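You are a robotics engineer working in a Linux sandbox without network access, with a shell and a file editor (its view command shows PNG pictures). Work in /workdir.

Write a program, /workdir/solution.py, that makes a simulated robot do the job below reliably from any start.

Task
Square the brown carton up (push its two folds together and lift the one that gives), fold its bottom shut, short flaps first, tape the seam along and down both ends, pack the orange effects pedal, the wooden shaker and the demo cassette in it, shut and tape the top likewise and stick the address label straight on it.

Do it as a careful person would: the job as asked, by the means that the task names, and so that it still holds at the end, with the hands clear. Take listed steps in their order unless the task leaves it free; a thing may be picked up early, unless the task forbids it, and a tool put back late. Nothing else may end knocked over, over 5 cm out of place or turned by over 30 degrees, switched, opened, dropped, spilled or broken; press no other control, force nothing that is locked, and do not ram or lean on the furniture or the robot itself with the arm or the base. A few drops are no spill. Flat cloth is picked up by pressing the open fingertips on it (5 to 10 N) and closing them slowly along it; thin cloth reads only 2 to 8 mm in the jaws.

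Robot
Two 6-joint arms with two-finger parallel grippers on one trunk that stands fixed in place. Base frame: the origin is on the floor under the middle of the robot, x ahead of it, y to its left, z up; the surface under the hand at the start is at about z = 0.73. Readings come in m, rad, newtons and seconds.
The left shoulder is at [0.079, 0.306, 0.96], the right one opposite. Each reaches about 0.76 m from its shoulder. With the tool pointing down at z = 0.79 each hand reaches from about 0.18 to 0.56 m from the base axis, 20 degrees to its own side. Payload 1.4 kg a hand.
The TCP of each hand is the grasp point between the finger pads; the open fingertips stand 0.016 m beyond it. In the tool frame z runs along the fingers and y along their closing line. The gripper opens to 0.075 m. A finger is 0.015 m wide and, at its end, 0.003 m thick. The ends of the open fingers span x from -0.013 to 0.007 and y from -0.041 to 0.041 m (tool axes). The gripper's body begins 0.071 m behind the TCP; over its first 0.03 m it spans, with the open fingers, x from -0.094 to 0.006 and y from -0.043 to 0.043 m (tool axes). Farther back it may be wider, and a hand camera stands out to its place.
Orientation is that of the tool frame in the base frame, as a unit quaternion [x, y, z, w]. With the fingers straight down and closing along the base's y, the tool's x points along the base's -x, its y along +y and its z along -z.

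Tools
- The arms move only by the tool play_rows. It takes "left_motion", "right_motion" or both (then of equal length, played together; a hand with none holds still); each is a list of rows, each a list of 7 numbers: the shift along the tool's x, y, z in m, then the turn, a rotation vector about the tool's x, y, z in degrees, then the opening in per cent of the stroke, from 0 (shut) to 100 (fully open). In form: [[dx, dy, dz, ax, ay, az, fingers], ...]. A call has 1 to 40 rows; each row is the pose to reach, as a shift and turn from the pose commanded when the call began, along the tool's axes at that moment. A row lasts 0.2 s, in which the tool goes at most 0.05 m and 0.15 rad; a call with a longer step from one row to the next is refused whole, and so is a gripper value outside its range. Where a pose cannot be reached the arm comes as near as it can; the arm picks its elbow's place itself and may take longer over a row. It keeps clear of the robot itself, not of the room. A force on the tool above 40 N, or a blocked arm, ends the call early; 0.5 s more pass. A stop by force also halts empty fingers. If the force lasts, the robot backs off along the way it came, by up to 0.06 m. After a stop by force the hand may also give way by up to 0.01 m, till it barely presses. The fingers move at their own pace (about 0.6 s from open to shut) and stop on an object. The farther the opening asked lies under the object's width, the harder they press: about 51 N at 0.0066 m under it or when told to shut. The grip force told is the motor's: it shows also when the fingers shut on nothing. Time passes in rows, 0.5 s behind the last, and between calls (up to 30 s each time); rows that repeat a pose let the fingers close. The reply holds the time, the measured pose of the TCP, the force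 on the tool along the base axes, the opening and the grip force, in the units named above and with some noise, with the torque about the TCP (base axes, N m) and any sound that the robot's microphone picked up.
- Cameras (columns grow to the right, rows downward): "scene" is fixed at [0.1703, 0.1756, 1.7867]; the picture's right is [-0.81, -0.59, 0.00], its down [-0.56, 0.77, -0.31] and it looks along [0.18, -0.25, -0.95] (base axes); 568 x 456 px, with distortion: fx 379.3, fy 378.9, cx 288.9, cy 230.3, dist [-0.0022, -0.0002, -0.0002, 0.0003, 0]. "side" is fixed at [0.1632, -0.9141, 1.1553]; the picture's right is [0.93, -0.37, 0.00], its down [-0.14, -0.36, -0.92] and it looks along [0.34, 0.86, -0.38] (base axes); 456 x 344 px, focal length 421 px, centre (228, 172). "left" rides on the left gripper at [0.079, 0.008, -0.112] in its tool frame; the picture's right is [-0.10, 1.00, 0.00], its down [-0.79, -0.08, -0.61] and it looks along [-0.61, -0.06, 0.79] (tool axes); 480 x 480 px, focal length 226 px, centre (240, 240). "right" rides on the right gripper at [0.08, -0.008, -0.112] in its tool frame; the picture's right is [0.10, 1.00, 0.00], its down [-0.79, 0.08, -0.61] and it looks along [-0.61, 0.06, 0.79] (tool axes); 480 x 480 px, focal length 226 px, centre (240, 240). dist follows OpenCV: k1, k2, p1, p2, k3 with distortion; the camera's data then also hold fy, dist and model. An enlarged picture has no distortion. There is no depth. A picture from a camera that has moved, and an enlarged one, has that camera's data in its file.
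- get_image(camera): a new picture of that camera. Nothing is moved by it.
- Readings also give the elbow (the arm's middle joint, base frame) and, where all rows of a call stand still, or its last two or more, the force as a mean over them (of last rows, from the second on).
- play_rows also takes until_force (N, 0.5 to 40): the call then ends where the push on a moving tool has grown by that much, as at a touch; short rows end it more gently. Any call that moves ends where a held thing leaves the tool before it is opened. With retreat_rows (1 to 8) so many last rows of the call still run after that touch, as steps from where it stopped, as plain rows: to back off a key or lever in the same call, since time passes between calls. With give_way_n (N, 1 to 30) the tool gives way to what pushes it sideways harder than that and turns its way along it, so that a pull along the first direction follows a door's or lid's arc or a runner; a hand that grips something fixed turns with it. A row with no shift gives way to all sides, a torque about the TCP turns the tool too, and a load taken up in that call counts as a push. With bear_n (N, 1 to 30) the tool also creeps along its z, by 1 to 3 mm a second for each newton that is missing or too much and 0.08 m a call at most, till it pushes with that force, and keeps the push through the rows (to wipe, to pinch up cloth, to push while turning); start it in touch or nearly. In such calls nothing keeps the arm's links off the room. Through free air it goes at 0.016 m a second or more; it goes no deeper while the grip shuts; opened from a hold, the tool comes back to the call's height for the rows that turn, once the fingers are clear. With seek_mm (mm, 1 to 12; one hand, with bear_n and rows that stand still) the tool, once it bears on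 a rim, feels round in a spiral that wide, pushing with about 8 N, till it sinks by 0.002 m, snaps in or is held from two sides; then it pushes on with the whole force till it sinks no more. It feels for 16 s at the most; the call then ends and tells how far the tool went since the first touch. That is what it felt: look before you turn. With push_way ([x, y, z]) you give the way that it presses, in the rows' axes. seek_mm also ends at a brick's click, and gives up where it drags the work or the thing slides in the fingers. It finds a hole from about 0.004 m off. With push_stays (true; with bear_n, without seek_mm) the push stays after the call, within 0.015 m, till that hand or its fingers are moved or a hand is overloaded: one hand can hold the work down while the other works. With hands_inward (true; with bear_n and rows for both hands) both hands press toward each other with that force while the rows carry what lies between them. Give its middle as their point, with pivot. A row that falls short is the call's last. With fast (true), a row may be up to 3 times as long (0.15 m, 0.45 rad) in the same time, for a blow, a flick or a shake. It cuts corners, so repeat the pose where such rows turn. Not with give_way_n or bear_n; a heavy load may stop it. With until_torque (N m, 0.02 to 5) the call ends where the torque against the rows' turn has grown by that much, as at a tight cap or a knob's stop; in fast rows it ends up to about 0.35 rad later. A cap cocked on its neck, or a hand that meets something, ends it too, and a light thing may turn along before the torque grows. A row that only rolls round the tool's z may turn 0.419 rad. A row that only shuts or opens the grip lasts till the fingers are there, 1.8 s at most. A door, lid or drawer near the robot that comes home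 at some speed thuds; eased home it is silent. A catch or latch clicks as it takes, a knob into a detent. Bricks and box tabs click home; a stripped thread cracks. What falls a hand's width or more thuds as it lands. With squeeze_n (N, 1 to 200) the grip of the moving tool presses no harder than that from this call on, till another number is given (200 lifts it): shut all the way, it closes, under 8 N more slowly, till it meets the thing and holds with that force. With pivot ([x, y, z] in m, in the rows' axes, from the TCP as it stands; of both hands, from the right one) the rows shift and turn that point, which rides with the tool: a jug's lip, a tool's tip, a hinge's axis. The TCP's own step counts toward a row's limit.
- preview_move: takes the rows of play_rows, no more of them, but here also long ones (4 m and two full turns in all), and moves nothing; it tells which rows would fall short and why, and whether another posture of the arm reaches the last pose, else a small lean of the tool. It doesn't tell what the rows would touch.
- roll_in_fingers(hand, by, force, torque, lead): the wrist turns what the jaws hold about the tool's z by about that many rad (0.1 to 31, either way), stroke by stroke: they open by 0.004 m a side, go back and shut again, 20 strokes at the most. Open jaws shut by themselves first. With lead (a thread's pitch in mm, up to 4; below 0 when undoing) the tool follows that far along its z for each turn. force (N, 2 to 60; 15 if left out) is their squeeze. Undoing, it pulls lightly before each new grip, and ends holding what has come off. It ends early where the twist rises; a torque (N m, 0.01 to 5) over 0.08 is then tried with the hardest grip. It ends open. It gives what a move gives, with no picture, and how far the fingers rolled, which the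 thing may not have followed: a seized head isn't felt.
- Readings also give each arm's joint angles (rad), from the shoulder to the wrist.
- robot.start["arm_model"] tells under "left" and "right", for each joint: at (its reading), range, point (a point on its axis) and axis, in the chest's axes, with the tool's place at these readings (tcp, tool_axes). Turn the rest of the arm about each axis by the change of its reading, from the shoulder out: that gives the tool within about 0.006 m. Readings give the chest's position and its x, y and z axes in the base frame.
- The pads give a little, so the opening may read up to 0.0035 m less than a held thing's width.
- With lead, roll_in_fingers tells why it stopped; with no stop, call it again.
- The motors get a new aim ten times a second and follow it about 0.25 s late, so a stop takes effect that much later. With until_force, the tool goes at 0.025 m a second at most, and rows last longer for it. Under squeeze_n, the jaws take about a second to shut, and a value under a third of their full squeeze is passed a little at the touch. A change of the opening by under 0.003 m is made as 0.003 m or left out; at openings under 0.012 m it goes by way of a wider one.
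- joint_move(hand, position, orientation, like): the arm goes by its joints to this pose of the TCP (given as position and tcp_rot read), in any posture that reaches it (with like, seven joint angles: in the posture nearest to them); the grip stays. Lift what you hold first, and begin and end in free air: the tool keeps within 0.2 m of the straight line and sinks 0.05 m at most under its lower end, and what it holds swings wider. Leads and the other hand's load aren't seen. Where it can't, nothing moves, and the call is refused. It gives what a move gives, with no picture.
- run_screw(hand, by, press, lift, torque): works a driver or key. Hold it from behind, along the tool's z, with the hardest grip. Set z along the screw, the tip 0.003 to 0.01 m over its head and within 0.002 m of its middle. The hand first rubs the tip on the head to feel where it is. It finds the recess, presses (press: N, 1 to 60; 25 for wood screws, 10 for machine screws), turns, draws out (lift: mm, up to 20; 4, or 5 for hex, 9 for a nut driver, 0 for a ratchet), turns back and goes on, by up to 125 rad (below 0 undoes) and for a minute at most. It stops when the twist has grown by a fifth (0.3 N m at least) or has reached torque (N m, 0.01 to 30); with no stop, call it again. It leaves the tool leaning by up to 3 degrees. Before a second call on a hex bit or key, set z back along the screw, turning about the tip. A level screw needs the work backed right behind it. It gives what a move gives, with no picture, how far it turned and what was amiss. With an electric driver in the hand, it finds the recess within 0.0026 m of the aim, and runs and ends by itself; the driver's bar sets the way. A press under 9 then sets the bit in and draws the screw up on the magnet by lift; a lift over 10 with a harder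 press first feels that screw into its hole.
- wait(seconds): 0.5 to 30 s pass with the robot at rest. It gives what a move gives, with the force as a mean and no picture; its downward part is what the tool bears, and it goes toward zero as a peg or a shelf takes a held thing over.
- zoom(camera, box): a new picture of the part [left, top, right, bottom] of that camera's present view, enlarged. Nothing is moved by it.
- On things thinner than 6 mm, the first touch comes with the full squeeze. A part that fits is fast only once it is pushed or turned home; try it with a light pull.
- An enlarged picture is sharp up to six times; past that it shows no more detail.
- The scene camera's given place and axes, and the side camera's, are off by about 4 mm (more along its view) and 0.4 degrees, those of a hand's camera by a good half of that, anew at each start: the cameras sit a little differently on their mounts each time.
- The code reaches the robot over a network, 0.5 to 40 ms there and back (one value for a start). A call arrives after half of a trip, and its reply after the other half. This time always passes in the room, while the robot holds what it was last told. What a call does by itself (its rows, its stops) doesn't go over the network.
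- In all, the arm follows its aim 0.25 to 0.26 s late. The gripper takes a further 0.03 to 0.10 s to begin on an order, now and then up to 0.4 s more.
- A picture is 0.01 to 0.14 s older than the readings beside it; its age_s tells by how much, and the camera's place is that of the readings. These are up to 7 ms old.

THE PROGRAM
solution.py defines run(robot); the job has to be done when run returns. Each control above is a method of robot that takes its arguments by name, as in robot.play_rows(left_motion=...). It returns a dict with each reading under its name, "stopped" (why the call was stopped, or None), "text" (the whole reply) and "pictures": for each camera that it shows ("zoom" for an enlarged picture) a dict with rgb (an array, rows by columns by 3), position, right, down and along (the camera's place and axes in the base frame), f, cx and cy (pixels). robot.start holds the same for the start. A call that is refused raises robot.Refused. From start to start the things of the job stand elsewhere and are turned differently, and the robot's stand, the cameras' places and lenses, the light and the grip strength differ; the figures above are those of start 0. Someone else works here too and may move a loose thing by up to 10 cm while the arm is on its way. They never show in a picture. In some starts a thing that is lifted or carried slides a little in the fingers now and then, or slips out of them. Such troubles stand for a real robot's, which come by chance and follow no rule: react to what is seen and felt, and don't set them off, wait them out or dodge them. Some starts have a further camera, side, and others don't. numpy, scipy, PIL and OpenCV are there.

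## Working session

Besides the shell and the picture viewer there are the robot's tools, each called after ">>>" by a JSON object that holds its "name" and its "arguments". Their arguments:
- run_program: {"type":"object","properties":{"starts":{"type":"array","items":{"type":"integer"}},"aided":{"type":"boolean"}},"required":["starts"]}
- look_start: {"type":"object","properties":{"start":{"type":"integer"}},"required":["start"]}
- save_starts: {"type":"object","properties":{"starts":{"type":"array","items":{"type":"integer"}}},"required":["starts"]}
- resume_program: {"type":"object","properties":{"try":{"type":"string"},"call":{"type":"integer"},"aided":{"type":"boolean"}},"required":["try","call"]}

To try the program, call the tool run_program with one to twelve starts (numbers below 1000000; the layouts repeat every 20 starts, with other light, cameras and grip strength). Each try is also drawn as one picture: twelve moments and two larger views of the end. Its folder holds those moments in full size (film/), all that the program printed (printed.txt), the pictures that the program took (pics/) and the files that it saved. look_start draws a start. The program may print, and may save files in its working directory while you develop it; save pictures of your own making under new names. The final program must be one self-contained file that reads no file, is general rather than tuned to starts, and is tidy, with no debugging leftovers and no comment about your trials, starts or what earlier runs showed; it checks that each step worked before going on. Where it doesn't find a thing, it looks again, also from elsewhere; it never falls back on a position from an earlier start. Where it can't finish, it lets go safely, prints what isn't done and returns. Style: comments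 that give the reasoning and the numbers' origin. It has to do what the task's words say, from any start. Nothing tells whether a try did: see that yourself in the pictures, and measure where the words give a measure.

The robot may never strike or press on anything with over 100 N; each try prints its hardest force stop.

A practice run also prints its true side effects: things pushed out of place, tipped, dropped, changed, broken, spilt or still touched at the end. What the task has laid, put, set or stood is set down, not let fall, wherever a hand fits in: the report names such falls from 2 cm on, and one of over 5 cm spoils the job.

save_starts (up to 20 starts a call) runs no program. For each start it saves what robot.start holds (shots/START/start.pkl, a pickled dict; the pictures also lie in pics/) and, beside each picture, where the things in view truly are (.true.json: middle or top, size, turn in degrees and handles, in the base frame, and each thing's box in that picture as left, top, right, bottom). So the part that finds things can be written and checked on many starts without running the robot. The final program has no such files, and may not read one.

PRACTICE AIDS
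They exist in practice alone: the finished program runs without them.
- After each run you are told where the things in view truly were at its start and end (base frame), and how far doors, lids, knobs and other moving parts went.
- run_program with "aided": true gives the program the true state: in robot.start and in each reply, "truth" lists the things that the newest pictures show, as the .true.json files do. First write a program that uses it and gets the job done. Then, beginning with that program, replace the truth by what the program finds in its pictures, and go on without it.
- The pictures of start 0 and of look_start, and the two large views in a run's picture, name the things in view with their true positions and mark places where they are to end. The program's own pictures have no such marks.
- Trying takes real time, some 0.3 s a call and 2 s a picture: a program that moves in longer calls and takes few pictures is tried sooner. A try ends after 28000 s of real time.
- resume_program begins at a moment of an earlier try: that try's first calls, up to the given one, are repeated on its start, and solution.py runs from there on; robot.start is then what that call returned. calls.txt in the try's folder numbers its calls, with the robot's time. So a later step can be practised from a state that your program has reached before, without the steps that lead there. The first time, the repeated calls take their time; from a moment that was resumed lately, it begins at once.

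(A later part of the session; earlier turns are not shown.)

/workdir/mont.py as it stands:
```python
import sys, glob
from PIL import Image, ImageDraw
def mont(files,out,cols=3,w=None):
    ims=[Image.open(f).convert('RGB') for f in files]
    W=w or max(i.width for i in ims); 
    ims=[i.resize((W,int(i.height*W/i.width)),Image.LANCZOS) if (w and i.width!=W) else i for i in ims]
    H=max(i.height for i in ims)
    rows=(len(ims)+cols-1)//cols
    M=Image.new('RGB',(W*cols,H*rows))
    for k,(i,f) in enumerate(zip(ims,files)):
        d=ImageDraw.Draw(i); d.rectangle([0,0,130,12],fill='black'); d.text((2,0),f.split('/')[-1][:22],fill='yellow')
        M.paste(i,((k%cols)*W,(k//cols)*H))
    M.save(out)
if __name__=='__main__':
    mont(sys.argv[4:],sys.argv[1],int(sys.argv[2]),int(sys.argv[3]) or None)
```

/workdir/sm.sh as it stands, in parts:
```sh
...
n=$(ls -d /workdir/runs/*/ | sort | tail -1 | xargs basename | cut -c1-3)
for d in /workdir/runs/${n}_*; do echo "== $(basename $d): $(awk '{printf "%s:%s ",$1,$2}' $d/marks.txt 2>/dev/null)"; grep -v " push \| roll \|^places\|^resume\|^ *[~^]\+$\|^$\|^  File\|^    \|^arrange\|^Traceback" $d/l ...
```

>>> {"name": "run_program", "arguments": {"starts": [0,9,15,18,19,4,8,2], "aided": true}}

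```text
start 0: the program ran to its end; ended at 766 s after 420 calls; force stops 0; side effects: none; picture: runs/093_start0/film.png
truly, at the start (base frame, m): orange effects pedal middle [0.396, -0.019, 0.749], turned 48.0 degrees; brown carton inside top [0.394, -0.234, 0.808], turned -69.0 degrees; wooden shaker middle [0.445, 0.092, 0.748], turned -69.0 degrees; demo cassette middle [0.648, -0.266, 0.765], turned -70.0 degrees; address label middle [0.6, 0.052, 0.805], turned -88.0 degrees; woofer middle [0.365, 0.365, 0.759], turned -90.0 degrees; brass thumb nut middle [0.345, 0.463, 0.737], turned -90.0 degrees; brown carton left bottom flap middle [0.346, -0.22, 0.738], turned to 0.0 degrees (shut 90.0, open 0.0); brown carton front bottom flap middle [0.353, -0.25, 0.732], turned to 0.0 degrees (shut 90.0, open 0.0); brass thumb nut middle [0.4, 0.463, 0.737], turned -90.0 degrees; brown carton back bottom flap middle [0.405, -0.39, 0.741], turned to 0.0 degrees (shut 90.0, open 0.0); woofer ring middle [0.365, 0.245, 0.735], turned -90.0 degrees; brown carton left wall middle [0.425, -0.19, 0.738], turned to 2.0 degrees (shut 90.0, open 0.0); brown carton right bottom flap middle [0.42, -0.417, 0.734], turned to -0.0 degrees (shut 90.0, open 0.0); brown carton back wall middle [0.489, -0.359, 0.741], turned to 178.0 degrees (shut 90.0, open 0.0); plywood frame middle [0.54, 0.385, 0.742], turned 0.0 degrees
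truly, at the end (base frame, m): brown carton middle [0.522, -0.18, 0.782], turned -54.0 degrees; orange effects pedal middle [0.476, -0.269, 0.757], turned 125.0 degrees; brown carton inside top [0.459, -0.225, 0.738], turned -54.0 degrees; wooden shaker middle [0.437, -0.21, 0.755], turned -56.0 degrees; demo cassette middle [0.648, -0.266, 0.765], turned -70.0 degrees; address label middle [0.6, 0.052, 0.805], turned -88.0 degrees; brown carton back top flap middle [0.399, -0.272, 0.871], turned to 0.2 degrees (shut 90.0, open 0.0); brown carton left top flap middle [0.404, -0.149, 0.866], turned to 16.9 degrees (shut 90.0, open 0.0); brown carton front top flap middle [0.521, -0.181, 0.871], turned to 1.2 degrees (shut 90.0, open 0.0); brown carton right top flap middle [0.522, -0.312, 0.867], turned to 1.5 degrees (shut 90.0, open 0.0); brown carton back wall middle [0.399, -0.272, 0.782], turned to 91.1 degrees (shut 90.0, open 0.0); brown carton left wall middle [0.397, -0.14, 0.782], turned to 88.9 degrees (shut 90.0, open 0.0); brown carton left bottom flap middle [0.42, -0.17, 0.736], turned to 89.9 degrees (shut 90.0, open 0.0); brown carton right wall middle [0.522, -0.313, 0.782], turned to 88.9 degrees (shut 90.0, open 0.0); brown carton back bottom flap middle [0.43, -0.25, 0.732], turned to 90.2 degrees (shut 90.0, open 0.0); brown carton front bottom flap middle [0.491, -0.203, 0.732], turned to 90.2 degrees (shut 90.0, open 0.0)
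truly, parts that move: brown carton left bottom flap turns from 90 (shut) to 0 (open) degrees: 0 at the start, 0 to 168.9 on the way, 89.9 at the end; brown carton front bottom flap turns from 90 (shut) to 0 (open) degrees: 0 at the start, -0.6 to 90.4 on the way, 90.2 at the end; brown carton back bottom flap turns from 90 (shut) to 0 (open) degrees: 0 at the start, -5.9 to 90.3 on the way, 90.2 at the end; brown carton left wall turns from 90 (shut) to 0 (open) degrees: 2 at the start, 2 to 133.5 on the way, 88.9 at the end; brown carton right bottom flap turns from 90 (shut) to 0 (open) degrees: -0 at the start, -0 to 138.3 on the way, 89.9 at the end; brown carton back wall turns from 90 (shut) to 0 (open) degrees: 178 at the start, 46.5 to 178 on the way, 91.1 at the end; brown carton right wall turns from 90 (shut) to 0 (open) degrees: 2 at the start, 2 to 133.6 on the way, 88.9 at the end; brown carton left top flap turns from 90 (shut) to 0 (open) degrees: 0 at the start, 0 to 37 on the way, 16.9 at the end

start 9: the program ran to its end; ended at 642 s after 345 calls; force stops 0; side effects: none; picture: runs/093_start9/film.png
truly, at the start (base frame, m): brown carton middle [0.375, -0.185, 0.732], turned -90.0 degrees; orange effects pedal middle [0.564, -0.095, 0.749], turned -102.0 degrees; brown carton inside top [0.33, -0.185, 0.808], turned -90.0 degrees; wooden shaker middle [0.364, 0.108, 0.748], turned -13.0 degrees; demo cassette middle [0.565, -0.26, 0.765], turned -88.0 degrees; address label middle [0.5, 0.055, 0.805], turned -90.0 degrees; woofer middle [0.315, 0.365, 0.759], turned -90.0 degrees; brass thumb nut middle [0.295, 0.463, 0.737], turned -90.0 degrees; brass thumb nut middle [0.35, 0.463, 0.737], turned -90.0 degrees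; woofer ring middle [0.315, 0.245, 0.735], turned -90.0 degrees; plywood frame middle [0.49, 0.385, 0.742], turned 0.0 degrees; brown carton left bottom flap middle [0.29, -0.155, 0.738], turned to 0.0 degrees (shut 90.0, open 0.0); brown carton front bottom flap middle [0.286, -0.185, 0.732], turned to 0.0 degrees (shut 90.0, open 0.0); brown carton left wall middle [0.375, -0.155, 0.738], turned to 2.0 degrees (shut 90.0, open 0.0); brown carton back bottom flap middle [0.286, -0.335, 0.741], turned to 0.0 degrees (shut 90.0, open 0.0); brown carton back wall middle [0.375, -0.335, 0.741], turned to 178.0 degrees (shut 90.0, open 0.0)
truly, at the end (base frame, m): brown carton middle [0.32, -0.277, 0.885], turned -60.0 degrees; orange effects pedal middle [0.564, -0.095, 0.749], turned -102.0 degrees; brown carton inside top [0.359, -0.255, 0.809], turned -60.0 degrees; wooden shaker middle [0.364, 0.108, 0.748], turned -13.0 degrees; demo cassette middle [0.565, -0.26, 0.765], turned -88.0 degrees; address label middle [0.5, 0.055, 0.805], turned -90.0 degrees; brown carton front top flap middle [0.243, -0.321, 0.885], turned to 1.0 degrees (shut 90.0, open 0.0); woofer middle [0.315, 0.365, 0.759], turned -90.0 degrees; brown carton right top flap middle [0.299, -0.413, 0.809], turned to 0.0 degrees (shut 90.0, open 0.0); plywood frame middle [0.49, 0.385, 0.742], turned 0.0 degrees; brown carton right wall middle [0.373, -0.371, 0.808], turned to 89.6 degrees (shut 90.0, open 0.0); woofer ring middle [0.315, 0.245, 0.735], turned -90.0 degrees; brown carton front bottom flap middle [0.364, -0.252, 0.847], turned to 90.2 degrees (shut 90.0, open 0.0); speaker back panel middle [0.47, 0.565, 0.788], turned -90.0 degrees; brown carton left top flap middle [0.194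, -0.227, 0.808], turned to 0.0 degrees (shut 90.0, open 0.0); brown carton right bottom flap middle [0.395, -0.314, 0.808], turned to 89.9 degrees (shut 90.0, open 0.0)
truly, parts that move: brown carton left bottom flap turns from 90 (shut) to 0 (open) degrees: 0 at the start, -0.1 to 167.3 on the way, 91.4 at the end; brown carton front bottom flap turns from 90 (shut) to 0 (open) degrees: 0 at the start, -1.6 to 90.3 on the way, 90.2 at the end; brown carton left wall turns from 90 (shut) to 0 (open) degrees: 2 at the start, 2 to 135 on the way, 89.6 at the end; brown carton back bottom flap turns from 90 (shut) to 0 (open) degrees: 0 at the start, -7.4 to 90.3 on the way, 90.2 at the end; brown carton back wall turns from 90 (shut) to 0 (open) degrees: 178 at the start, 45 to 178 on the way, 90.4 at the end; brown carton right bottom flap turns from 90 (shut) to 0 (open) degrees: -0 at the start, -0 to 132.3 on the way, 89.9 at the end; brown carton right wall turns from 90 (shut) to 0 (open) degrees: 2 at the start, 2 to 135 on the way, 89.6 at the end; brown carton left top flap turns from 90 (shut) to 0 (open) degrees: 0 at the start, 0 to 0 on the way, 0 at the end

start 15: the program ran to its end; ended at 708 s after 388 calls; force stops 0; side effects: none; picture: runs/093_start15/film.png
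truly, at the start (base frame, m): brown carton middle [0.398, -0.054, 0.732], turned -85.0 degrees; orange effects pedal middle [0.462, 0.12, 0.749], turned -93.0 degrees; brown carton inside top [0.354, -0.058, 0.808], turned -85.0 degrees; wooden shaker middle [0.32, 0.118, 0.748], turned -128.0 degrees; demo cassette middle [0.649, -0.13, 0.765], turned -113.0 degrees; address label middle [0.577, 0.193, 0.805], turned -112.0 degrees; brown carton front bottom flap middle [0.31, -0.062, 0.732], turned to 0.0 degrees (shut 90.0, open 0.0); brown carton back bottom flap middle [0.323, -0.212, 0.741], turned to 0.0 degrees (shut 90.0, open 0.0); brown carton left bottom flap middle [0.311, -0.032, 0.738], turned to 0.0 degrees (shut 90.0, open 0.0); brown carton back wall middle [0.411, -0.204, 0.741], turned to 178.0 degrees (shut 90.0, open 0.0); brown carton left wall middle [0.395, -0.024, 0.738], turned to 2.0 degrees (shut 90.0, open 0.0); woofer ring middle [0.365, 0.345, 0.735], turned -90.0 degrees; brown carton left top flap middle [0.48, -0.017, 0.738], turned to 0.0 degrees (shut 90.0, open 0.0); brown carton front top flap middle [0.487, -0.046, 0.732], turned to 0.0 degrees (shut 90.0, open 0.0); brown carton back top flap middle [0.5, -0.196, 0.741], turned to 0.0 degrees (shut 90.0, open 0.0); label feeder middle [0.601, 0.184, 0.767], turned -112.0 degrees
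truly, at the end (base frame, m): brown carton middle [0.479, -0.113, 0.782], turned -57.0 degrees; orange effects pedal middle [0.616, -0.274, 0.749], turned -90.0 degrees; brown carton inside top [0.415, -0.155, 0.738], turned -57.0 degrees; wooden shaker middle [0.32, 0.118, 0.748], turned -128.0 degrees; demo cassette middle [0.649, -0.13, 0.765], turned -113.0 degrees; address label middle [0.577, 0.193, 0.805], turned -112.0 degrees; woofer ring middle [0.365, 0.345, 0.735], turned -90.0 degrees; woofer middle [0.365, 0.465, 0.759], turned -90.0 degrees; grey baffle middle [0.54, 0.338, 0.741], turned 0.0 degrees; brown carton back top flap middle [0.352, -0.198, 0.871], turned to 0.8 degrees (shut 90.0, open 0.0); brass thumb nut middle [0.345, 0.563, 0.737], turned -90.0 degrees; brass thumb nut middle [0.4, 0.563, 0.737], turned -90.0 degrees; plywood frame middle [0.54, 0.485, 0.742], turned 0.0 degrees; label feeder middle [0.601, 0.184, 0.767], turned -112.0 degrees; brown carton back wall middle [0.351, -0.199, 0.782], turned to 91.2 degrees (shut 90.0, open 0.0); red tape gun middle [0.481, -0.504, 0.759], turned -93.0 degrees
truly, parts that move: brown carton front bottom flap turns from 90 (shut) to 0 (open) degrees: 0 at the start, -0.1 to 90.4 on the way, 90.2 at the end; brown carton back bottom flap turns from 90 (shut) to 0 (open) degrees: 0 at the start, -4.8 to 90.3 on the way, 90.2 at the end; brown carton left bottom flap turns from 90 (shut) to 0 (open) degrees: 0 at the start, 0 to 169.9 on the way, 89.9 at the end; brown carton back wall turns from 90 (shut) to 0 (open) degrees: 178 at the start, 45 to 178 on the way, 91.2 at the end; brown carton left wall turns from 90 (shut) to 0 (open) degrees: 2 at the start, 2 to 135 on the way, 88.8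 at the end; brown carton left top flap turns from 90 (shut) to 0 (open) degrees: 0 at the start, 0 to 47.2 on the way, 23.3 at the end; brown carton front top flap turns from 90 (shut) to 0 (open) degrees: 0 at the start, -1.3 to 5.5 on the way, 1.2 at the end; brown carton back top flap turns from 90 (shut) to 0 (open) degrees: 0 at the start, -3.2 to 3.7 on the way, 0.8 at the end

start 18: the program ran to its end; ended at 156 s after 102 calls; force stops 0; side effects: none; picture: runs/093_start18/film.png
truly, at the start (base frame, m): brown carton middle [0.451, -0.067, 0.732], turned -86.0 degrees; orange effects pedal middle [0.393, 0.119, 0.749], turned -84.0 degrees; brown carton inside top [0.407, -0.07, 0.808], turned -86.0 degrees; wooden shaker middle [0.456, 0.195, 0.748], turned 97.0 degrees; demo cassette middle [0.617, 0.0, 0.765], turned -92.0 degrees; address label middle [0.57, 0.192, 0.805], turned -88.0 degrees; woofer middle [0.365, 0.515, 0.759], turned -90.0 degrees; brown carton back bottom flap middle [0.373, -0.223, 0.741], turned to 0.0 degrees (shut 90.0, open 0.0); brown carton front bottom flap middle [0.363, -0.073, 0.732], turned to 0.0 degrees (shut 90.0, open 0.0); brown carton left bottom flap middle [0.365, -0.043, 0.738], turned to 0.0 degrees (shut 90.0, open 0.0); woofer ring middle [0.365, 0.395, 0.735], turned -90.0 degrees; brass thumb nut middle [0.345, 0.613, 0.737], turned -90.0 degrees; brown carton back wall middle [0.462, -0.216, 0.741], turned to 178.0 degrees (shut 90.0, open 0.0); brown carton left wall middle [0.449, -0.037, 0.738], turned to 2.0 degrees (shut 90.0, open 0.0); brass thumb nut middle [0.4, 0.613, 0.737], turned -90.0 degrees; brown carton back top flap middle [0.55, -0.21, 0.741], turned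 to 0.0 degrees (shut 90.0, open 0.0)
truly, at the end (base frame, m): brown carton middle [0.451, -0.067, 0.732], turned -86.0 degrees; orange effects pedal middle [0.339, 0.124, 0.749], turned -165.0 degrees; brown carton inside top [0.407, -0.07, 0.808], turned -86.0 degrees; wooden shaker middle [0.456, 0.195, 0.748], turned 97.0 degrees; demo cassette middle [0.617, 0.0, 0.765], turned -92.0 degrees; address label middle [0.57, 0.192, 0.805], turned -88.0 degrees; woofer ring middle [0.365, 0.395, 0.735], turned -90.0 degrees; grey baffle middle [0.54, 0.388, 0.741], turned 0.0 degrees; plywood frame middle [0.54, 0.535, 0.742], turned 0.0 degrees; red tape gun middle [0.489, -0.389, 0.759], turned 4.0 degrees; label feeder middle [0.596, 0.193, 0.767], turned -88.0 degrees
truly, parts that move: brown carton back bottom flap turns from 90 (shut) to 0 (open) degrees: 0 at the start, 0 to 0 on the way, 0 at the end; brown carton front bottom flap turns from 90 (shut) to 0 (open) degrees: 0 at the start, 0 to 0 on the way, 0 at the end; brown carton left bottom flap turns from 90 (shut) to 0 (open) degrees: 0 at the start, 0 to 0 on the way, 0 at the end; brown carton back wall turns from 90 (shut) to 0 (open) degrees: 178 at the start, 178 to 178 on the way, 178 at the end; brown carton left wall turns from 90 (shut) to 0 (open) degrees: 2 at the start, 2 to 2 on the way, 2 at the end; brown carton back top flap turns from 90 (shut) to 0 (open) degrees: 0 at the start, 0 to 0 on the way, 0 at the end; brown carton front top flap turns from 90 (shut) to 0 (open) degrees: 0 at the start, 0 to 0 on the way, 0 at the end; brown carton left top flap turns from 90 (shut) to 0 (open) degrees: 0 at the start, 0 to 0 on the way, 0 at the end

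start 19: the program ran to its end; ended at 802 s after 440 calls; force stops 1, the hardest at 40 N; side effects: none; picture: runs/093_start19/film.png
truly, at the start (base frame, m): brown carton middle [0.399, -0.097, 0.732], turned -94.0 degrees; orange effects pedal middle [0.338, 0.073, 0.749], turned -87.0 degrees; brown carton inside top [0.354, -0.093, 0.808], turned -94.0 degrees; wooden shaker middle [0.393, 0.157, 0.748], turned 61.0 degrees; demo cassette middle [0.596, -0.096, 0.765], turned -84.0 degrees; address label middle [0.523, 0.14, 0.805], turned -98.0 degrees; brown carton left bottom flap middle [0.316, -0.06, 0.738], turned to 0.0 degrees (shut 90.0, open 0.0); brown carton front bottom flap middle [0.31, -0.09, 0.732], turned to 0.0 degrees (shut 90.0, open 0.0); brown carton left wall middle [0.401, -0.067, 0.738], turned to 2.0 degrees (shut 90.0, open 0.0); brown carton back bottom flap middle [0.299, -0.24, 0.741], turned to 0.0 degrees (shut 90.0, open 0.0); brown carton back wall middle [0.387, -0.246, 0.741], turned to 178.0 degrees (shut 90.0, open 0.0); brown carton right bottom flap middle [0.3, -0.27, 0.734], turned to -0.0 degrees (shut 90.0, open 0.0); brown carton left top flap middle [0.486, -0.073, 0.738], turned to 0.0 degrees (shut 90.0, open 0.0); brown carton front top flap middle [0.487, -0.103, 0.732], turned to 0.0 degrees (shut 90.0, open 0.0); brown carton right wall middle [0.385, -0.276, 0.734], turned to 2.0 degrees (shut 90.0, open 0.0); label feeder middle [0.549, 0.136, 0.767], turned -98.0 degrees
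truly, at the end (base frame, m): brown carton middle [0.498, -0.132, 0.782], turned -55.0 degrees; orange effects pedal middle [0.451, -0.222, 0.757], turned 126.0 degrees; brown carton inside top [0.435, -0.177, 0.738], turned -55.0 degrees; wooden shaker middle [0.418, -0.159, 0.755], turned -55.0 degrees; demo cassette middle [0.596, -0.096, 0.765], turned -84.0 degrees; address label middle [0.523, 0.14, 0.805], turned -98.0 degrees; brown carton back top flap middle [0.374, -0.223, 0.871], turned to 0.5 degrees (shut 90.0, open 0.0); brown carton right top flap middle [0.498, -0.265, 0.867], turned to 0.0 degrees (shut 90.0, open 0.0); brown carton front top flap middle [0.497, -0.133, 0.871], turned to 1.3 degrees (shut 90.0, open 0.0); brown carton left top flap middle [0.374, -0.091, 0.867], turned to 0.0 degrees (shut 90.0, open 0.0); brown carton back wall middle [0.374, -0.223, 0.782], turned to 90.9 degrees (shut 90.0, open 0.0); brown carton right wall middle [0.497, -0.265, 0.782], turned to 89.1 degrees (shut 90.0, open 0.0); brown carton left wall middle [0.374, -0.091, 0.782], turned to 89.1 degrees (shut 90.0, open 0.0); brown carton back bottom flap middle [0.405, -0.201, 0.732], turned to 90.1 degrees (shut 90.0, open 0.0); brown carton right bottom flap middle [0.475, -0.234, 0.736], turned to 89.8 degrees (shut 90.0, open 0.0); brown carton front bottom flap middle [0.467, -0.155, 0.732], turned to 90.2 degrees (shut 90.0, open 0.0)
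truly, parts that move: brown carton left bottom flap turns from 90 (shut) to 0 (open) degrees: 0 at the start, 0 to 169.3 on the way, 89.8 at the end; brown carton front bottom flap turns from 90 (shut) to 0 (open) degrees: 0 at the start, -0.5 to 90.6 on the way, 90.2 at the end; brown carton left wall turns from 90 (shut) to 0 (open) degrees: 2 at the start, 2 to 135 on the way, 89.1 at the end; brown carton back bottom flap turns from 90 (shut) to 0 (open) degrees: 0 at the start, -3.6 to 90.3 on the way, 90.1 at the end; brown carton back wall turns from 90 (shut) to 0 (open) degrees: 178 at the start, 45 to 178 on the way, 90.9 at the end; brown carton right bottom flap turns from 90 (shut) to 0 (open) degrees: -0 at the start, -0.2 to 135.2 on the way, 89.8 at the end; brown carton left top flap turns from 90 (shut) to 0 (open) degrees: 0 at the start, 0 to 0 on the way, 0 at the end; brown carton front top flap turns from 90 (shut) to 0 (open) degrees: 0 at the start, -1 to 4.3 on the way, 1.3 at the end

start 4: the program ran to its end; ended at 595 s after 323 calls; force stops 1, the hardest at 49 N; side effects: none; picture: runs/093_start4/film.png
truly, at the start (base frame, m): brown carton middle [0.398, -0.048, 0.732], turned -96.0 degrees; orange effects pedal middle [0.445, 0.14, 0.749], turned 12.0 degrees; brown carton inside top [0.353, -0.043, 0.808], turned -96.0 degrees; wooden shaker middle [0.326, 0.231, 0.748], turned 129.0 degrees; demo cassette middle [0.584, -0.083, 0.765], turned -125.0 degrees; address label middle [0.576, 0.176, 0.805], turned -105.0 degrees; woofer middle [0.365, 0.465, 0.759], turned -90.0 degrees; brass thumb nut middle [0.345, 0.563, 0.737], turned -90.0 degrees; brass thumb nut middle [0.4, 0.563, 0.737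], turned -90.0 degrees; woofer ring middle [0.365, 0.345, 0.735], turned -90.0 degrees; red tape gun middle [0.442, -0.421, 0.759], turned 16.0 degrees; brown carton right bottom flap middle [0.294, -0.218, 0.734], turned to -0.0 degrees (shut 90.0, open 0.0); brown carton right wall middle [0.378, -0.227, 0.734], turned to 2.0 degrees (shut 90.0, open 0.0); plywood frame middle [0.54, 0.485, 0.742], turned 0.0 degrees; oak parts strip middle [0.375, 0.735, 0.736], turned -90.0 degrees; brown carton back bottom flap middle [0.293, -0.188, 0.741], turned to 0.0 degrees (shut 90.0, open 0.0)
truly, at the end (base frame, m): brown carton middle [0.434, 0.324, 0.907], turned -43.0 degrees; orange effects pedal middle [0.428, 0.184, 0.749], turned 5.0 degrees; brown carton inside top [0.453, 0.34, 0.821], turned -43.0 degrees; wooden shaker middle [0.325, 0.233, 0.748], turned 128.0 degrees; demo cassette middle [0.65, -0.054, 0.738], turned -122.0 degrees; address label middle [0.576, 0.176, 0.805], turned -105.0 degrees; brown carton left top flap middle [0.289, 0.321, 0.849], turned to 1.1 degrees (shut 90.0, open 0.0); brown carton left wall middle [0.345, 0.381, 0.828], turned to 89.7 degrees (shut 90.0, open 0.0); brown carton front top flap middle [0.374, 0.261, 0.927], turned to 1.5 degrees (shut 90.0, open 0.0); red tape gun middle [0.478, -0.436, 0.759], turned 46.0 degrees; brown carton left bottom flap middle [0.402, 0.387, 0.819], turned to 93.8 degrees (shut 90.0, open 0.0); brown carton front bottom flap middle [0.493, 0.387, 0.886], turned to -1.9 degrees (shut 90.0, open 0.0); woofer middle [0.365, 0.465, 0.759], turned -90.0 degrees; woofer ring middle [0.365, 0.345, 0.735], turned -90.0 degrees; brown carton back top flap middle [0.353, 0.231, 0.779], turned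 to 0.7 degrees (shut 90.0, open 0.0); brown carton back wall middle [0.412, 0.293, 0.758], turned to 90.3 degrees (shut 90.0, open 0.0)
truly, parts that move: brown carton right bottom flap turns from 90 (shut) to 0 (open) degrees: -0 at the start, -0 to 135.8 on the way, 79.4 at the end; brown carton right wall turns from 90 (shut) to 0 (open) degrees: 2 at the start, 2 to 135 on the way, 89.7 at the end; brown carton back bottom flap turns from 90 (shut) to 0 (open) degrees: 0 at the start, -2.8 to 54.1 on the way, 13.9 at the end; brown carton back wall turns from 90 (shut) to 0 (open) degrees: 178 at the start, 45 to 178 on the way, 90.3 at the end; brown carton back top flap turns from 90 (shut) to 0 (open) degrees: 0 at the start, -2.6 to 3.8 on the way, 0.7 at the end; brown carton left bottom flap turns from 90 (shut) to 0 (open) degrees: 0 at the start, 0 to 169.7 on the way, 93.8 at the end; brown carton front bottom flap turns from 90 (shut) to 0 (open) degrees: 0 at the start, -9.4 to 90.5 on the way, -1.9 at the end; brown carton left wall turns from 90 (shut) to 0 (open) degrees: 2 at the start, 2 to 135 on the way, 89.7 at the end

start 8: the program ran to its end; ended at 765 s after 424 calls; force stops 0; side effects: none; picture: runs/093_start8/film.png
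truly, at the start (base frame, m): brown carton middle [0.375, -0.085, 0.732], turned -90.0 degrees; orange effects pedal middle [0.306, 0.097, 0.749], turned -114.0 degrees; brown carton inside top [0.33, -0.085, 0.808], turned -90.0 degrees; wooden shaker middle [0.576, -0.005, 0.748], turned 108.0 degrees; demo cassette middle [0.565, -0.16, 0.765], turned -88.0 degrees; address label middle [0.5, 0.155, 0.805], turned -90.0 degrees; brown carton back bottom flap middle [0.286, -0.235, 0.741], turned to 0.0 degrees (shut 90.0, open 0.0); brown carton front bottom flap middle [0.286, -0.085, 0.732], turned to 0.0 degrees (shut 90.0, open 0.0); brown carton left bottom flap middle [0.29, -0.055, 0.738], turned to 0.0 degrees (shut 90.0, open 0.0); brown carton back wall middle [0.375, -0.235, 0.741], turned to 178.0 degrees (shut 90.0, open 0.0); brown carton left wall middle [0.375, -0.055, 0.738], turned to 2.0 degrees (shut 90.0, open 0.0); brown carton back top flap middle [0.464, -0.235, 0.741], turned to 0.0 degrees (shut 90.0, open 0.0); brown carton front top flap middle [0.464, -0.085, 0.732], turned to 0.0 degrees (shut 90.0, open 0.0); brown carton left top flap middle [0.46, -0.055, 0.738], turned to 0.0 degrees (shut 90.0, open 0.0); label feeder middle [0.526, 0.155, 0.767], turned -90.0 degrees; woofer ring middle [0.315, 0.345, 0.735], turned -90.0 degrees
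truly, at the end (base frame, m): brown carton middle [0.475, -0.156, 0.782], turned -58.0 degrees; orange effects pedal middle [0.423, -0.245, 0.757], turned 121.0 degrees; brown carton inside top [0.41, -0.197, 0.738], turned -58.0 degrees; wooden shaker middle [0.389, -0.181, 0.755], turned 122.0 degrees; demo cassette middle [0.565, -0.16, 0.765], turned -88.0 degrees; address label middle [0.5, 0.155, 0.805], turned -90.0 degrees; brown carton back top flap middle [0.347, -0.24, 0.871], turned to 1.0 degrees (shut 90.0, open 0.0); brown carton left top flap middle [0.353, -0.108, 0.867], turned to 0.0 degrees (shut 90.0, open 0.0); brown carton front top flap middle [0.474, -0.157, 0.871], turned to 1.5 degrees (shut 90.0, open 0.0); brown carton right top flap middle [0.468, -0.289, 0.867], turned to -0.0 degrees (shut 90.0, open 0.0); brown carton back wall middle [0.346, -0.241, 0.782], turned to 91.1 degrees (shut 90.0, open 0.0); brown carton left wall middle [0.353, -0.108, 0.782], turned to 88.9 degrees (shut 90.0, open 0.0); brown carton left bottom flap middle [0.374, -0.14, 0.736], turned to 89.9 degrees (shut 90.0, open 0.0); brown carton right wall middle [0.468, -0.289, 0.782], turned to 88.9 degrees (shut 90.0, open 0.0); brown carton back bottom flap middle [0.378, -0.22, 0.732], turned to 90.1 degrees (shut 90.0, open 0.0); brown carton front bottom flap middle [0.442, -0.177, 0.732], turned to 90.2 degrees (shut 90.0, open 0.0)
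truly, parts that move: brown carton back bottom flap turns from 90 (shut) to 0 (open) degrees: 0 at the start, -5.9 to 90.3 on the way, 90.1 at the end; brown carton front bottom flap turns from 90 (shut) to 0 (open) degrees: 0 at the start, -0.1 to 90.4 on the way, 90.2 at the end; brown carton left bottom flap turns from 90 (shut) to 0 (open) degrees: 0 at the start, 0 to 172 on the way, 89.9 at the end; brown carton back wall turns from 90 (shut) to 0 (open) degrees: 178 at the start, 45 to 178 on the way, 91.1 at the end; brown carton left wall turns from 90 (shut) to 0 (open) degrees: 2 at the start, 2 to 135 on the way, 88.9 at the end; brown carton back top flap turns from 90 (shut) to 0 (open) degrees: 0 at the start, -3.4 to 3.9 on the way, 1 at the end; brown carton front top flap turns from 90 (shut) to 0 (open) degrees: 0 at the start, -4.8 to 5.1 on the way, 1.5 at the end; brown carton left top flap turns from 90 (shut) to 0 (open) degrees: 0 at the start, 0 to 0 on the way, 0 at the end

start 2: the program ran to its end; ended at 278 s after 156 calls; force stops 0; side effects: none; picture: runs/093_start2/film.png
truly, at the start (base frame, m): brown carton middle [0.336, -0.112, 0.732], turned -70.0 degrees; orange effects pedal middle [0.331, 0.083, 0.749], turned 110.0 degrees; brown carton inside top [0.294, -0.127, 0.808], turned -70.0 degrees; wooden shaker middle [0.355, 0.195, 0.748], turned -46.0 degrees; demo cassette middle [0.562, -0.156, 0.765], turned -78.0 degrees; address label middle [0.527, 0.138, 0.805], turned -113.0 degrees; woofer middle [0.315, 0.465, 0.759], turned -90.0 degrees; brown carton left bottom flap middle [0.246, -0.112, 0.738], turned to 0.0 degrees (shut 90.0, open 0.0); brown carton front bottom flap middle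 [0.253, -0.142, 0.732], turned to 0.0 degrees (shut 90.0, open 0.0); brown carton left wall middle [0.326, -0.083, 0.738], turned to 2.0 degrees (shut 90.0, open 0.0); brown carton back bottom flap middle [0.304, -0.283, 0.741], turned to 0.0 degrees (shut 90.0, open 0.0); woofer ring middle [0.315, 0.345, 0.735], turned -90.0 degrees; brown carton back wall middle [0.387, -0.253, 0.741], turned to 178.0 degrees (shut 90.0, open 0.0); brass thumb nut middle [0.295, 0.563, 0.737], turned -90.0 degrees; brown carton left top flap middle [0.406, -0.055, 0.738], turned to 0.0 degrees (shut 90.0, open 0.0); brass thumb nut middle [0.35, 0.563, 0.737], turned -90.0 degrees
truly, at the end (base frame, m): brown carton middle [0.35, -0.138, 0.732], turned -72.0 degrees; orange effects pedal middle [0.501, 0.001, 0.749], turned 120.0 degrees; brown carton inside top [0.308, -0.151, 0.808], turned -72.0 degrees; wooden shaker middle [0.355, 0.195, 0.748], turned -46.0 degrees; demo cassette middle [0.562, -0.156, 0.765], turned -78.0 degrees; address label middle [0.527, 0.138, 0.805], turned -113.0 degrees; red tape gun middle [0.255, -0.476, 0.759], turned -90.0 degrees; brown carton right bottom flap middle [0.304, -0.27, 0.808], turned to -0.0 degrees (shut 90.0, open 0.0); brown carton back bottom flap middle [0.268, -0.174, 0.885], turned to 0.0 degrees (shut 90.0, open 0.0); woofer middle [0.315, 0.465, 0.759], turned -90.0 degrees; woofer ring middle [0.315, 0.345, 0.735], turned -90.0 degrees; brown carton right wall middle [0.384, -0.244, 0.808], turned to 86.3 degrees (shut 90.0, open 0.0); plywood frame middle [0.49, 0.485, 0.742], turned 0.0 degrees; brown carton back wall middle [0.353, -0.147, 0.885], turned to 93.7 degrees (shut 90.0, open 0.0); grey baffle middle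 [0.49, 0.338, 0.741], turned 0.0 degrees; brown carton right top flap middle [0.465, -0.218, 0.808], turned to -0.0 degrees (shut 90.0, open 0.0)
truly, parts that move: brown carton left bottom flap turns from 90 (shut) to 0 (open) degrees: 0 at the start, 0 to 0 on the way, 0 at the end; brown carton front bottom flap turns from 90 (shut) to 0 (open) degrees: 0 at the start, 0 to 0.5 on the way, 0.5 at the end; brown carton left wall turns from 90 (shut) to 0 (open) degrees: 2 at the start, 2 to 135 on the way, 86.3 at the end; brown carton back bottom flap turns from 90 (shut) to 0 (open) degrees: 0 at the start, 0 to 0 on the way, 0 at the end; brown carton back wall turns from 90 (shut) to 0 (open) degrees: 178 at the start, 45 to 178 on the way, 93.7 at the end; brown carton left top flap turns from 90 (shut) to 0 (open) degrees: 0 at the start, 0 to 1.4 on the way, 1.3 at the end; brown carton right bottom flap turns from 90 (shut) to 0 (open) degrees: -0 at the start, -0 to -0 on the way, -0 at the end; brown carton front top flap turns from 90 (shut) to 0 (open) degrees: 0 at the start, 0 to 0.1 on the way, 0.1 at the end
```

```bash
cd /workdir; sed -n '3p;10p;20p' /tmp/top.log | cut -c1-150; cat > tr.sh <<'E'
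#!/bin/bash
# tr.sh [run]: marks and each distinct trouble (with the functions it came from)
n=${1:-$(ls -d /workdir/runs/*/ | sort | tail -1 | xargs basename | cut -c1-3)}
for d in /workdir/runs/${n}_*; do echo "== $(basename $d): $(awk '{printf "%s:%s ",$1,$2}' $d/marks.txt 2>/dev/null)"
awk '/^\[[0-9]+ t=/{c=$1} /^TROUBLE/{f=""} /^  File/{f=f" "$NF} /^[A-Za-z_.]*(Failed|Slipped|Error|Refused|Exception)/{n=split(f,a," "); print "  ",c,a[n-2],a[n-1],a[n],substr($0,1,110); f=""}' $d/log.txt | awk '{k=$0; sub(/^ *\[[0-9]+/,"",k); if(!(k in s)){s[k]=1; print}}' | head -${2:-4}; done
E
chmod +x tr.sh; ./tr.sh
```

```text
%CPU COMMAND 44.2 python3.13 9.8 python3.13 4.9 python3.13 0.0 process_a+ 0.0 kthreadd 0.0 pool_work+ 0.0 kworker/R+ 0.0 kworker/R+ 0.0 kworker/R+ 
%CPU COMMAND 9.9 python3.13 5.0 python3.13 5.0 python3.13 0.0 process_a+ 0.0 kthreadd 0.0 pool_work+ 0.0 kworker/R+ 0.0 kworker/R+ 0.0 kworker/R+ 
== 093_start0: survey:66 square:123 stand:133 close1:245 seal1:337 turn:360 pedal:386 shaker:405 
   [394 pack fetch shift a_base.Failed: the cassette can't be moved
== 093_start15: survey:67 square:140 stand:151 close1:262 seal1:355 turn:377 
   [376 pack fetch shift a_base.Failed: the effects pedal can't be moved
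== 093_start18: survey:69 
   [79 clearance gaps _amin ValueError: zero-size array to reduction operation minimum which has no identity
== 093_start19: survey:66 square:122 stand:132 close1:240 seal1:333 turn:356 pedal:375 shaker:425 
   [414 pack fetch shift a_base.Failed: the cassette can't be moved
== 093_start2: survey:65 square:145 
   [144 stand stand_up arrange a_base.Failed: there is no room for the hands
== 093_start4: survey:66 square:104 stand:115 close1:226 
   [278 travel travel glide a_base.Failed: a move was stopped: stopped in row 21 (left hand): the force on the tool passed its limit at 49
   [293 seal tape arrange a_base.Failed: there is no room for the hands
== 093_start8: survey:65 square:120 stand:131 close1:231 seal1:320 turn:348 pedal:367 shaker:405 
   [394 pack fetch shift a_base.Failed: the cassette can't be moved
== 093_start9: survey:67 square:108 stand:118 close1:227 seal1:318 
   [334 stand stand_up arrange a_base.Failed: there is no room for the hands
```

```bash
cd /workdir
awk '/MARK close1/{f=1} f' runs/093_start4/log.txt | grep -v "^  F\|^    \|^$" | cut -c1-135 | awk 'NR<=13 || /!!|anchor|resync|peek/' | head -30; cat pk.sh
```

```text
MARK close1 call 226 t=390 real 146
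arrange 0 0.29 1.04 [1.0, 1.0, 1.0, 0.29, 1.0, 1.0, 1.0]
shift tape gun right 3.91 [ 0.4398 -0.4185 15.4671] [ 0.46 -0.44 45.  ]
confirm tape gun 0.83 [ 3.3 -1.  -0. ]
[235 t=403] taken tape gun right 0.0218 [ 0.26  0.   -0.97]
confirm tape gun 0.98 [ 0.6 -2.5 -0.2]
[251 t=428] taken tape gun right 0.0218 [ 0.26 -0.   -0.97]
holder 0.99 [ 0.64  0.   -0.77]
[255 t=445]   !! stopped in row 12 (left hand): the held thing left the tool; the commanded pose is now the measured one
[258 t=451] peek held [-0.0403 -0.0072  0.1778] [-1.1  2.9 15.6] th=89 bbf=23 fbf=36 lbf=96 rbf=85 [0.407, -0.192, 0.856] -56 90
[259 t=453] roll [-140.  -55.  -10.    0.    0.] [-123.  -15.  -77.] [1. 0. 0.]
[260 t=455] roll [-118.  -62.  -10.    2.    0.] [-114.   -9.  -79.] [ 4.  1. -0.]
[261 t=457] roll [-120.  -62.  -10.    6.    0.] [-115.   -9.  -78.] [8. 0. 2.]
[263 t=459] peek leg th=89 bbf=23 fbf=36 lbf=96 rbf=85 [0.407, -0.192, 0.856] -55 90
[269 t=468] peek first end th=87 bbf=23 fbf=37 lbf=96 rbf=115 ftf=2 [0.404, -0.193, 0.856] -55 90
[270 t=472]   !! stopped in row 10 (left hand): the held thing left the tool; the commanded pose is now the measured one
[276 t=492]   !! ["right hand out of reach, approached as far as the arm can: row 10 (row 10: the arm would meet the robot's body; shor
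[277 t=492] peek top th=88 bbf=23 fbf=-9 lbf=95 rbf=88 [0.297, 0.285, 0.956] 0 100
anchor [0.97] [  0.03 -45.    65.   -60.  ]
[278 t=497]   !! stopped in row 21 (left hand): the force on the tool passed its limit at 49 N (the readings are from after the
resync left 0.023 0.14
resync right 0.075 0.17
resync right 0.028 0.04
[323 t=595] peek failed th=90 fbf=-2 lbf=94 [0.434, 0.324, 0.907] -43 166
#!/bin/bash
# pk.sh run cols width tag... : montage of the peek pictures whose log line matches
d=/workdir/runs/$1; cols=$2; w=$3; shift 3
python3 - "$d" "$cols" "$w" "$@" <<'P'
import sys,re,os,glob,subprocess
d,cols,w=sys.argv[1:4]; out=[]
for l in open(d+'/peeks.txt'):
    n,tag=l.strip().split(' ',1)
    if any(re.search(t,tag) for t in sys.argv[4:]): out.append(f'{d}/pk{n}.png')
subprocess.run(['python3','/workdir/mont.py','/workdir/v/a.png',cols,w]+out)
P
```

```bash
cd /workdir && grep "^\[22[0-9].*\(track\|push\)" runs/093_start4/log.txt | tail -4 | cut -c1-170; grep "^fold" runs/093_start4/log.txt; grep -h "MARK close1" -B3 runs/093_start*/log.txt | grep -o "bbf=[0-9]* fbf=[0-9]*\|fbf=[0-9]*\|bbf=[0-9]*" | tr '\n' ';'; grep -h " track" runs/093_start{0,8,9,15,19}/log.txt | grep "bbf=[0-9][0-9] fbf" | cut -c1-130 | awk 'NR%3==1' | head -5; ./pk.sh 093_start4 3 380 "^held" "^leg" "^first end"
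```

```text
[225 t=384] track 0.98 [  0.435  -0.179 -53.17 ] 91 [90. 90. 49. 24.] | true th=89 bbf=23 fbf=49 lbf=96 rbf=86 [0.375, -0.223, 0.856] -53 90 err [-1. -2.  1.] -0.2
fold 1 right [-1.    10.    -0.025]
fold 0 right [  1.    -20.      0.025]
fold 2 left [-1.   20.   -0.04]
fold 3 left [  1.   -20.     0.06]
bbf=46 fbf=49;bbf=48 fbf=49;bbf=48 fbf=50;bbf=23 fbf=49;bbf=50 fbf=48;bbf=45 fbf=50;[235 t=392] track 0.98 [  0.424  -0.204 -67.478] 88 [90. 77. 49. 49.] | true th=89 bbf=46 fbf=47 lbf=94 rbf=88 ftf=2 [0.355, -0.23
[230 t=392] track 0.99 [  0.394  -0.189 -62.442] 90 [90. 74. 49. 49.] | true th=89 bbf=50 fbf=48 lbf=94 rbf=88 ftf=2 [0.325, -0.22
[226 t=381] track 0.98 [  0.398  -0.235 -61.653] 89 [90. 74. 49. 49.] | true th=89 bbf=45 fbf=50 lbf=94 rbf=87 [0.329, -0.27, 0.85
[252 t=418] track 0.99 [  0.409  -0.148 -56.765] 90 [88. 84. 46. 49.] | true th=89 bbf=50 fbf=46 lbf=93 rbf=88 ftf=2 [0.344, -0.18
[230 t=390] track 0.98 [  0.41   -0.187 -64.692] 90 [90. 74. 49. 49.] | true th=89 bbf=51 fbf=47 lbf=98 rbf=88 ftf=2 [0.336, -0.21
```

View /workdir/v/a.png

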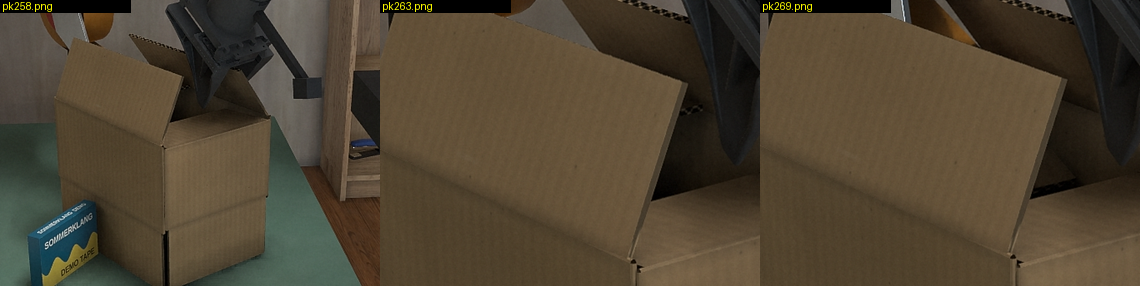

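```bash
cd /workdir && wc -c src/* && cat go.sh tr.sh && cat t/r7.py && cat t/ckl.py
```

```text
   368 src/HEAD.txt
  8595 src/a_base.py
  7279 src/b_body.py
 12471 src/c_space.py
  5695 src/d_sight.py
   945 src/e_sizes.py
  9465 src/f_look.py
 14821 src/g_things.py
  7714 src/h_survey.py
 17390 src/j_handle.py
 10580 src/k_open.py
 13931 src/l_fold.py
 14330 src/m_tape.py
  7772 src/n_turn.py
  2993 src/o_pack.py
  5572 src/p_label.py
  3346 src/q_job.py
143267 total
#!/bin/bash
# go.sh module [seconds] : make solution.py a stub that runs t/<module>.run, with a watchdog
cat > /workdir/solution.py <<EOT
import sys, os, threading
sys.path[:0]=['/workdir/t','/workdir/src']
sys.dont_write_bytecode=True
_t=threading.Timer(${2:-1500},lambda: os._exit(3)); _t.daemon=True; _t.start()
from $1 import run
EOT
#!/bin/bash
# tr.sh [run]: marks and each distinct trouble (with the functions it came from)
n=${1:-$(ls -d /workdir/runs/*/ | sort | tail -1 | xargs basename | cut -c1-3)}
for d in /workdir/runs/${n}_*; do echo "== $(basename $d): $(awk '{printf "%s:%s ",$1,$2}' $d/marks.txt 2>/dev/null)"
awk '/^\[[0-9]+ t=/{c=$1} /^TROUBLE/{f=""} /^  File/{f=f" "$NF} /^[A-Za-z_.]*(Failed|Slipped|Error|Refused|Exception)/{n=split(f,a," "); print "  ",c,a[n-2],a[n-1],a[n],substr($0,1,110); f=""}' $d/log.txt | awk '{k=$0; sub(/^ *\[[0-9]+/,"",k); if(!(k in s)){s[k]=1; print}}' | head -${2:-4}; done
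from r6 import *
import q_job
from q_job import *
q_job.traceback=traceback
class Dev(Worker):
    def __init__(s,r): super().__init__(r); B[0]=s
TAGS='survey square stand close1 seal1 turn pedal shaker cassette close2 seal2 label tidy'.split()
def stage(k):
    def f(b):
        bad=b.attempt(b.steps()[k][1])
        if k==0: errors(b)
        if k==8: inside(b,'all')
        if bad: raise bad
    return f
STEPS=[(t,stage(k)) for k,t in enumerate(TAGS)]
def run(robot): stages(robot,Dev,STEPS)
from off import *
import builtins, types
builtins.save=builtins.keep=lambda *a:None; builtins.log=print; builtins.peek=lambda *a,**k:None; builtins.now=lambda b:''
def load(run,name,cls):
    d=glob.glob(f'/workdir/runs/{run}*')[0]
    k=[l.split() for l in open(d+'/marks.txt') if l.split()[0]==name][-1][2]
    d,start,_,_=pickle.load(open(f'/workdir/ck/{k}.pkl','rb'))
    b=cls(types.SimpleNamespace(start=start)); b.__dict__.update(d)
    def play(rows,options):
        for h in rows[-1]: b.cmd[h],b.grip[h]=rows[-1][h]
        setq(b,{h:b.arm[h].solve(b.cmd[h])[0] for h in HANDS})
        for h in HANDS: b.state[h+'_grip_width']=b.grip[h] if h not in b.held else 0.022
        m=min(b.arm[h].solve(Pose.stack([r[h][0] for r in rows]))[1].min() for h in rows[0])
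        if m<0: print('   !! out of reach',list(rows[0]),round(m,2))
    b.play=play; b.wait=lambda *a:None; b.track=lambda *a:None; b.confirm=lambda *a:True; b.find=lambda *a:None
    return b
def pic(b,run,name,cam='scene'):
    import json; from PIL import Image
    d=glob.glob(f'/workdir/runs/{run}*')[0]; j=json.load(open(f'{d}/pics/{name}.json')); j['rgb']=np.array(Image.open(f'{d}/pics/{name}.png').convert('RGB'))
    return b.develop(cam,j)
```

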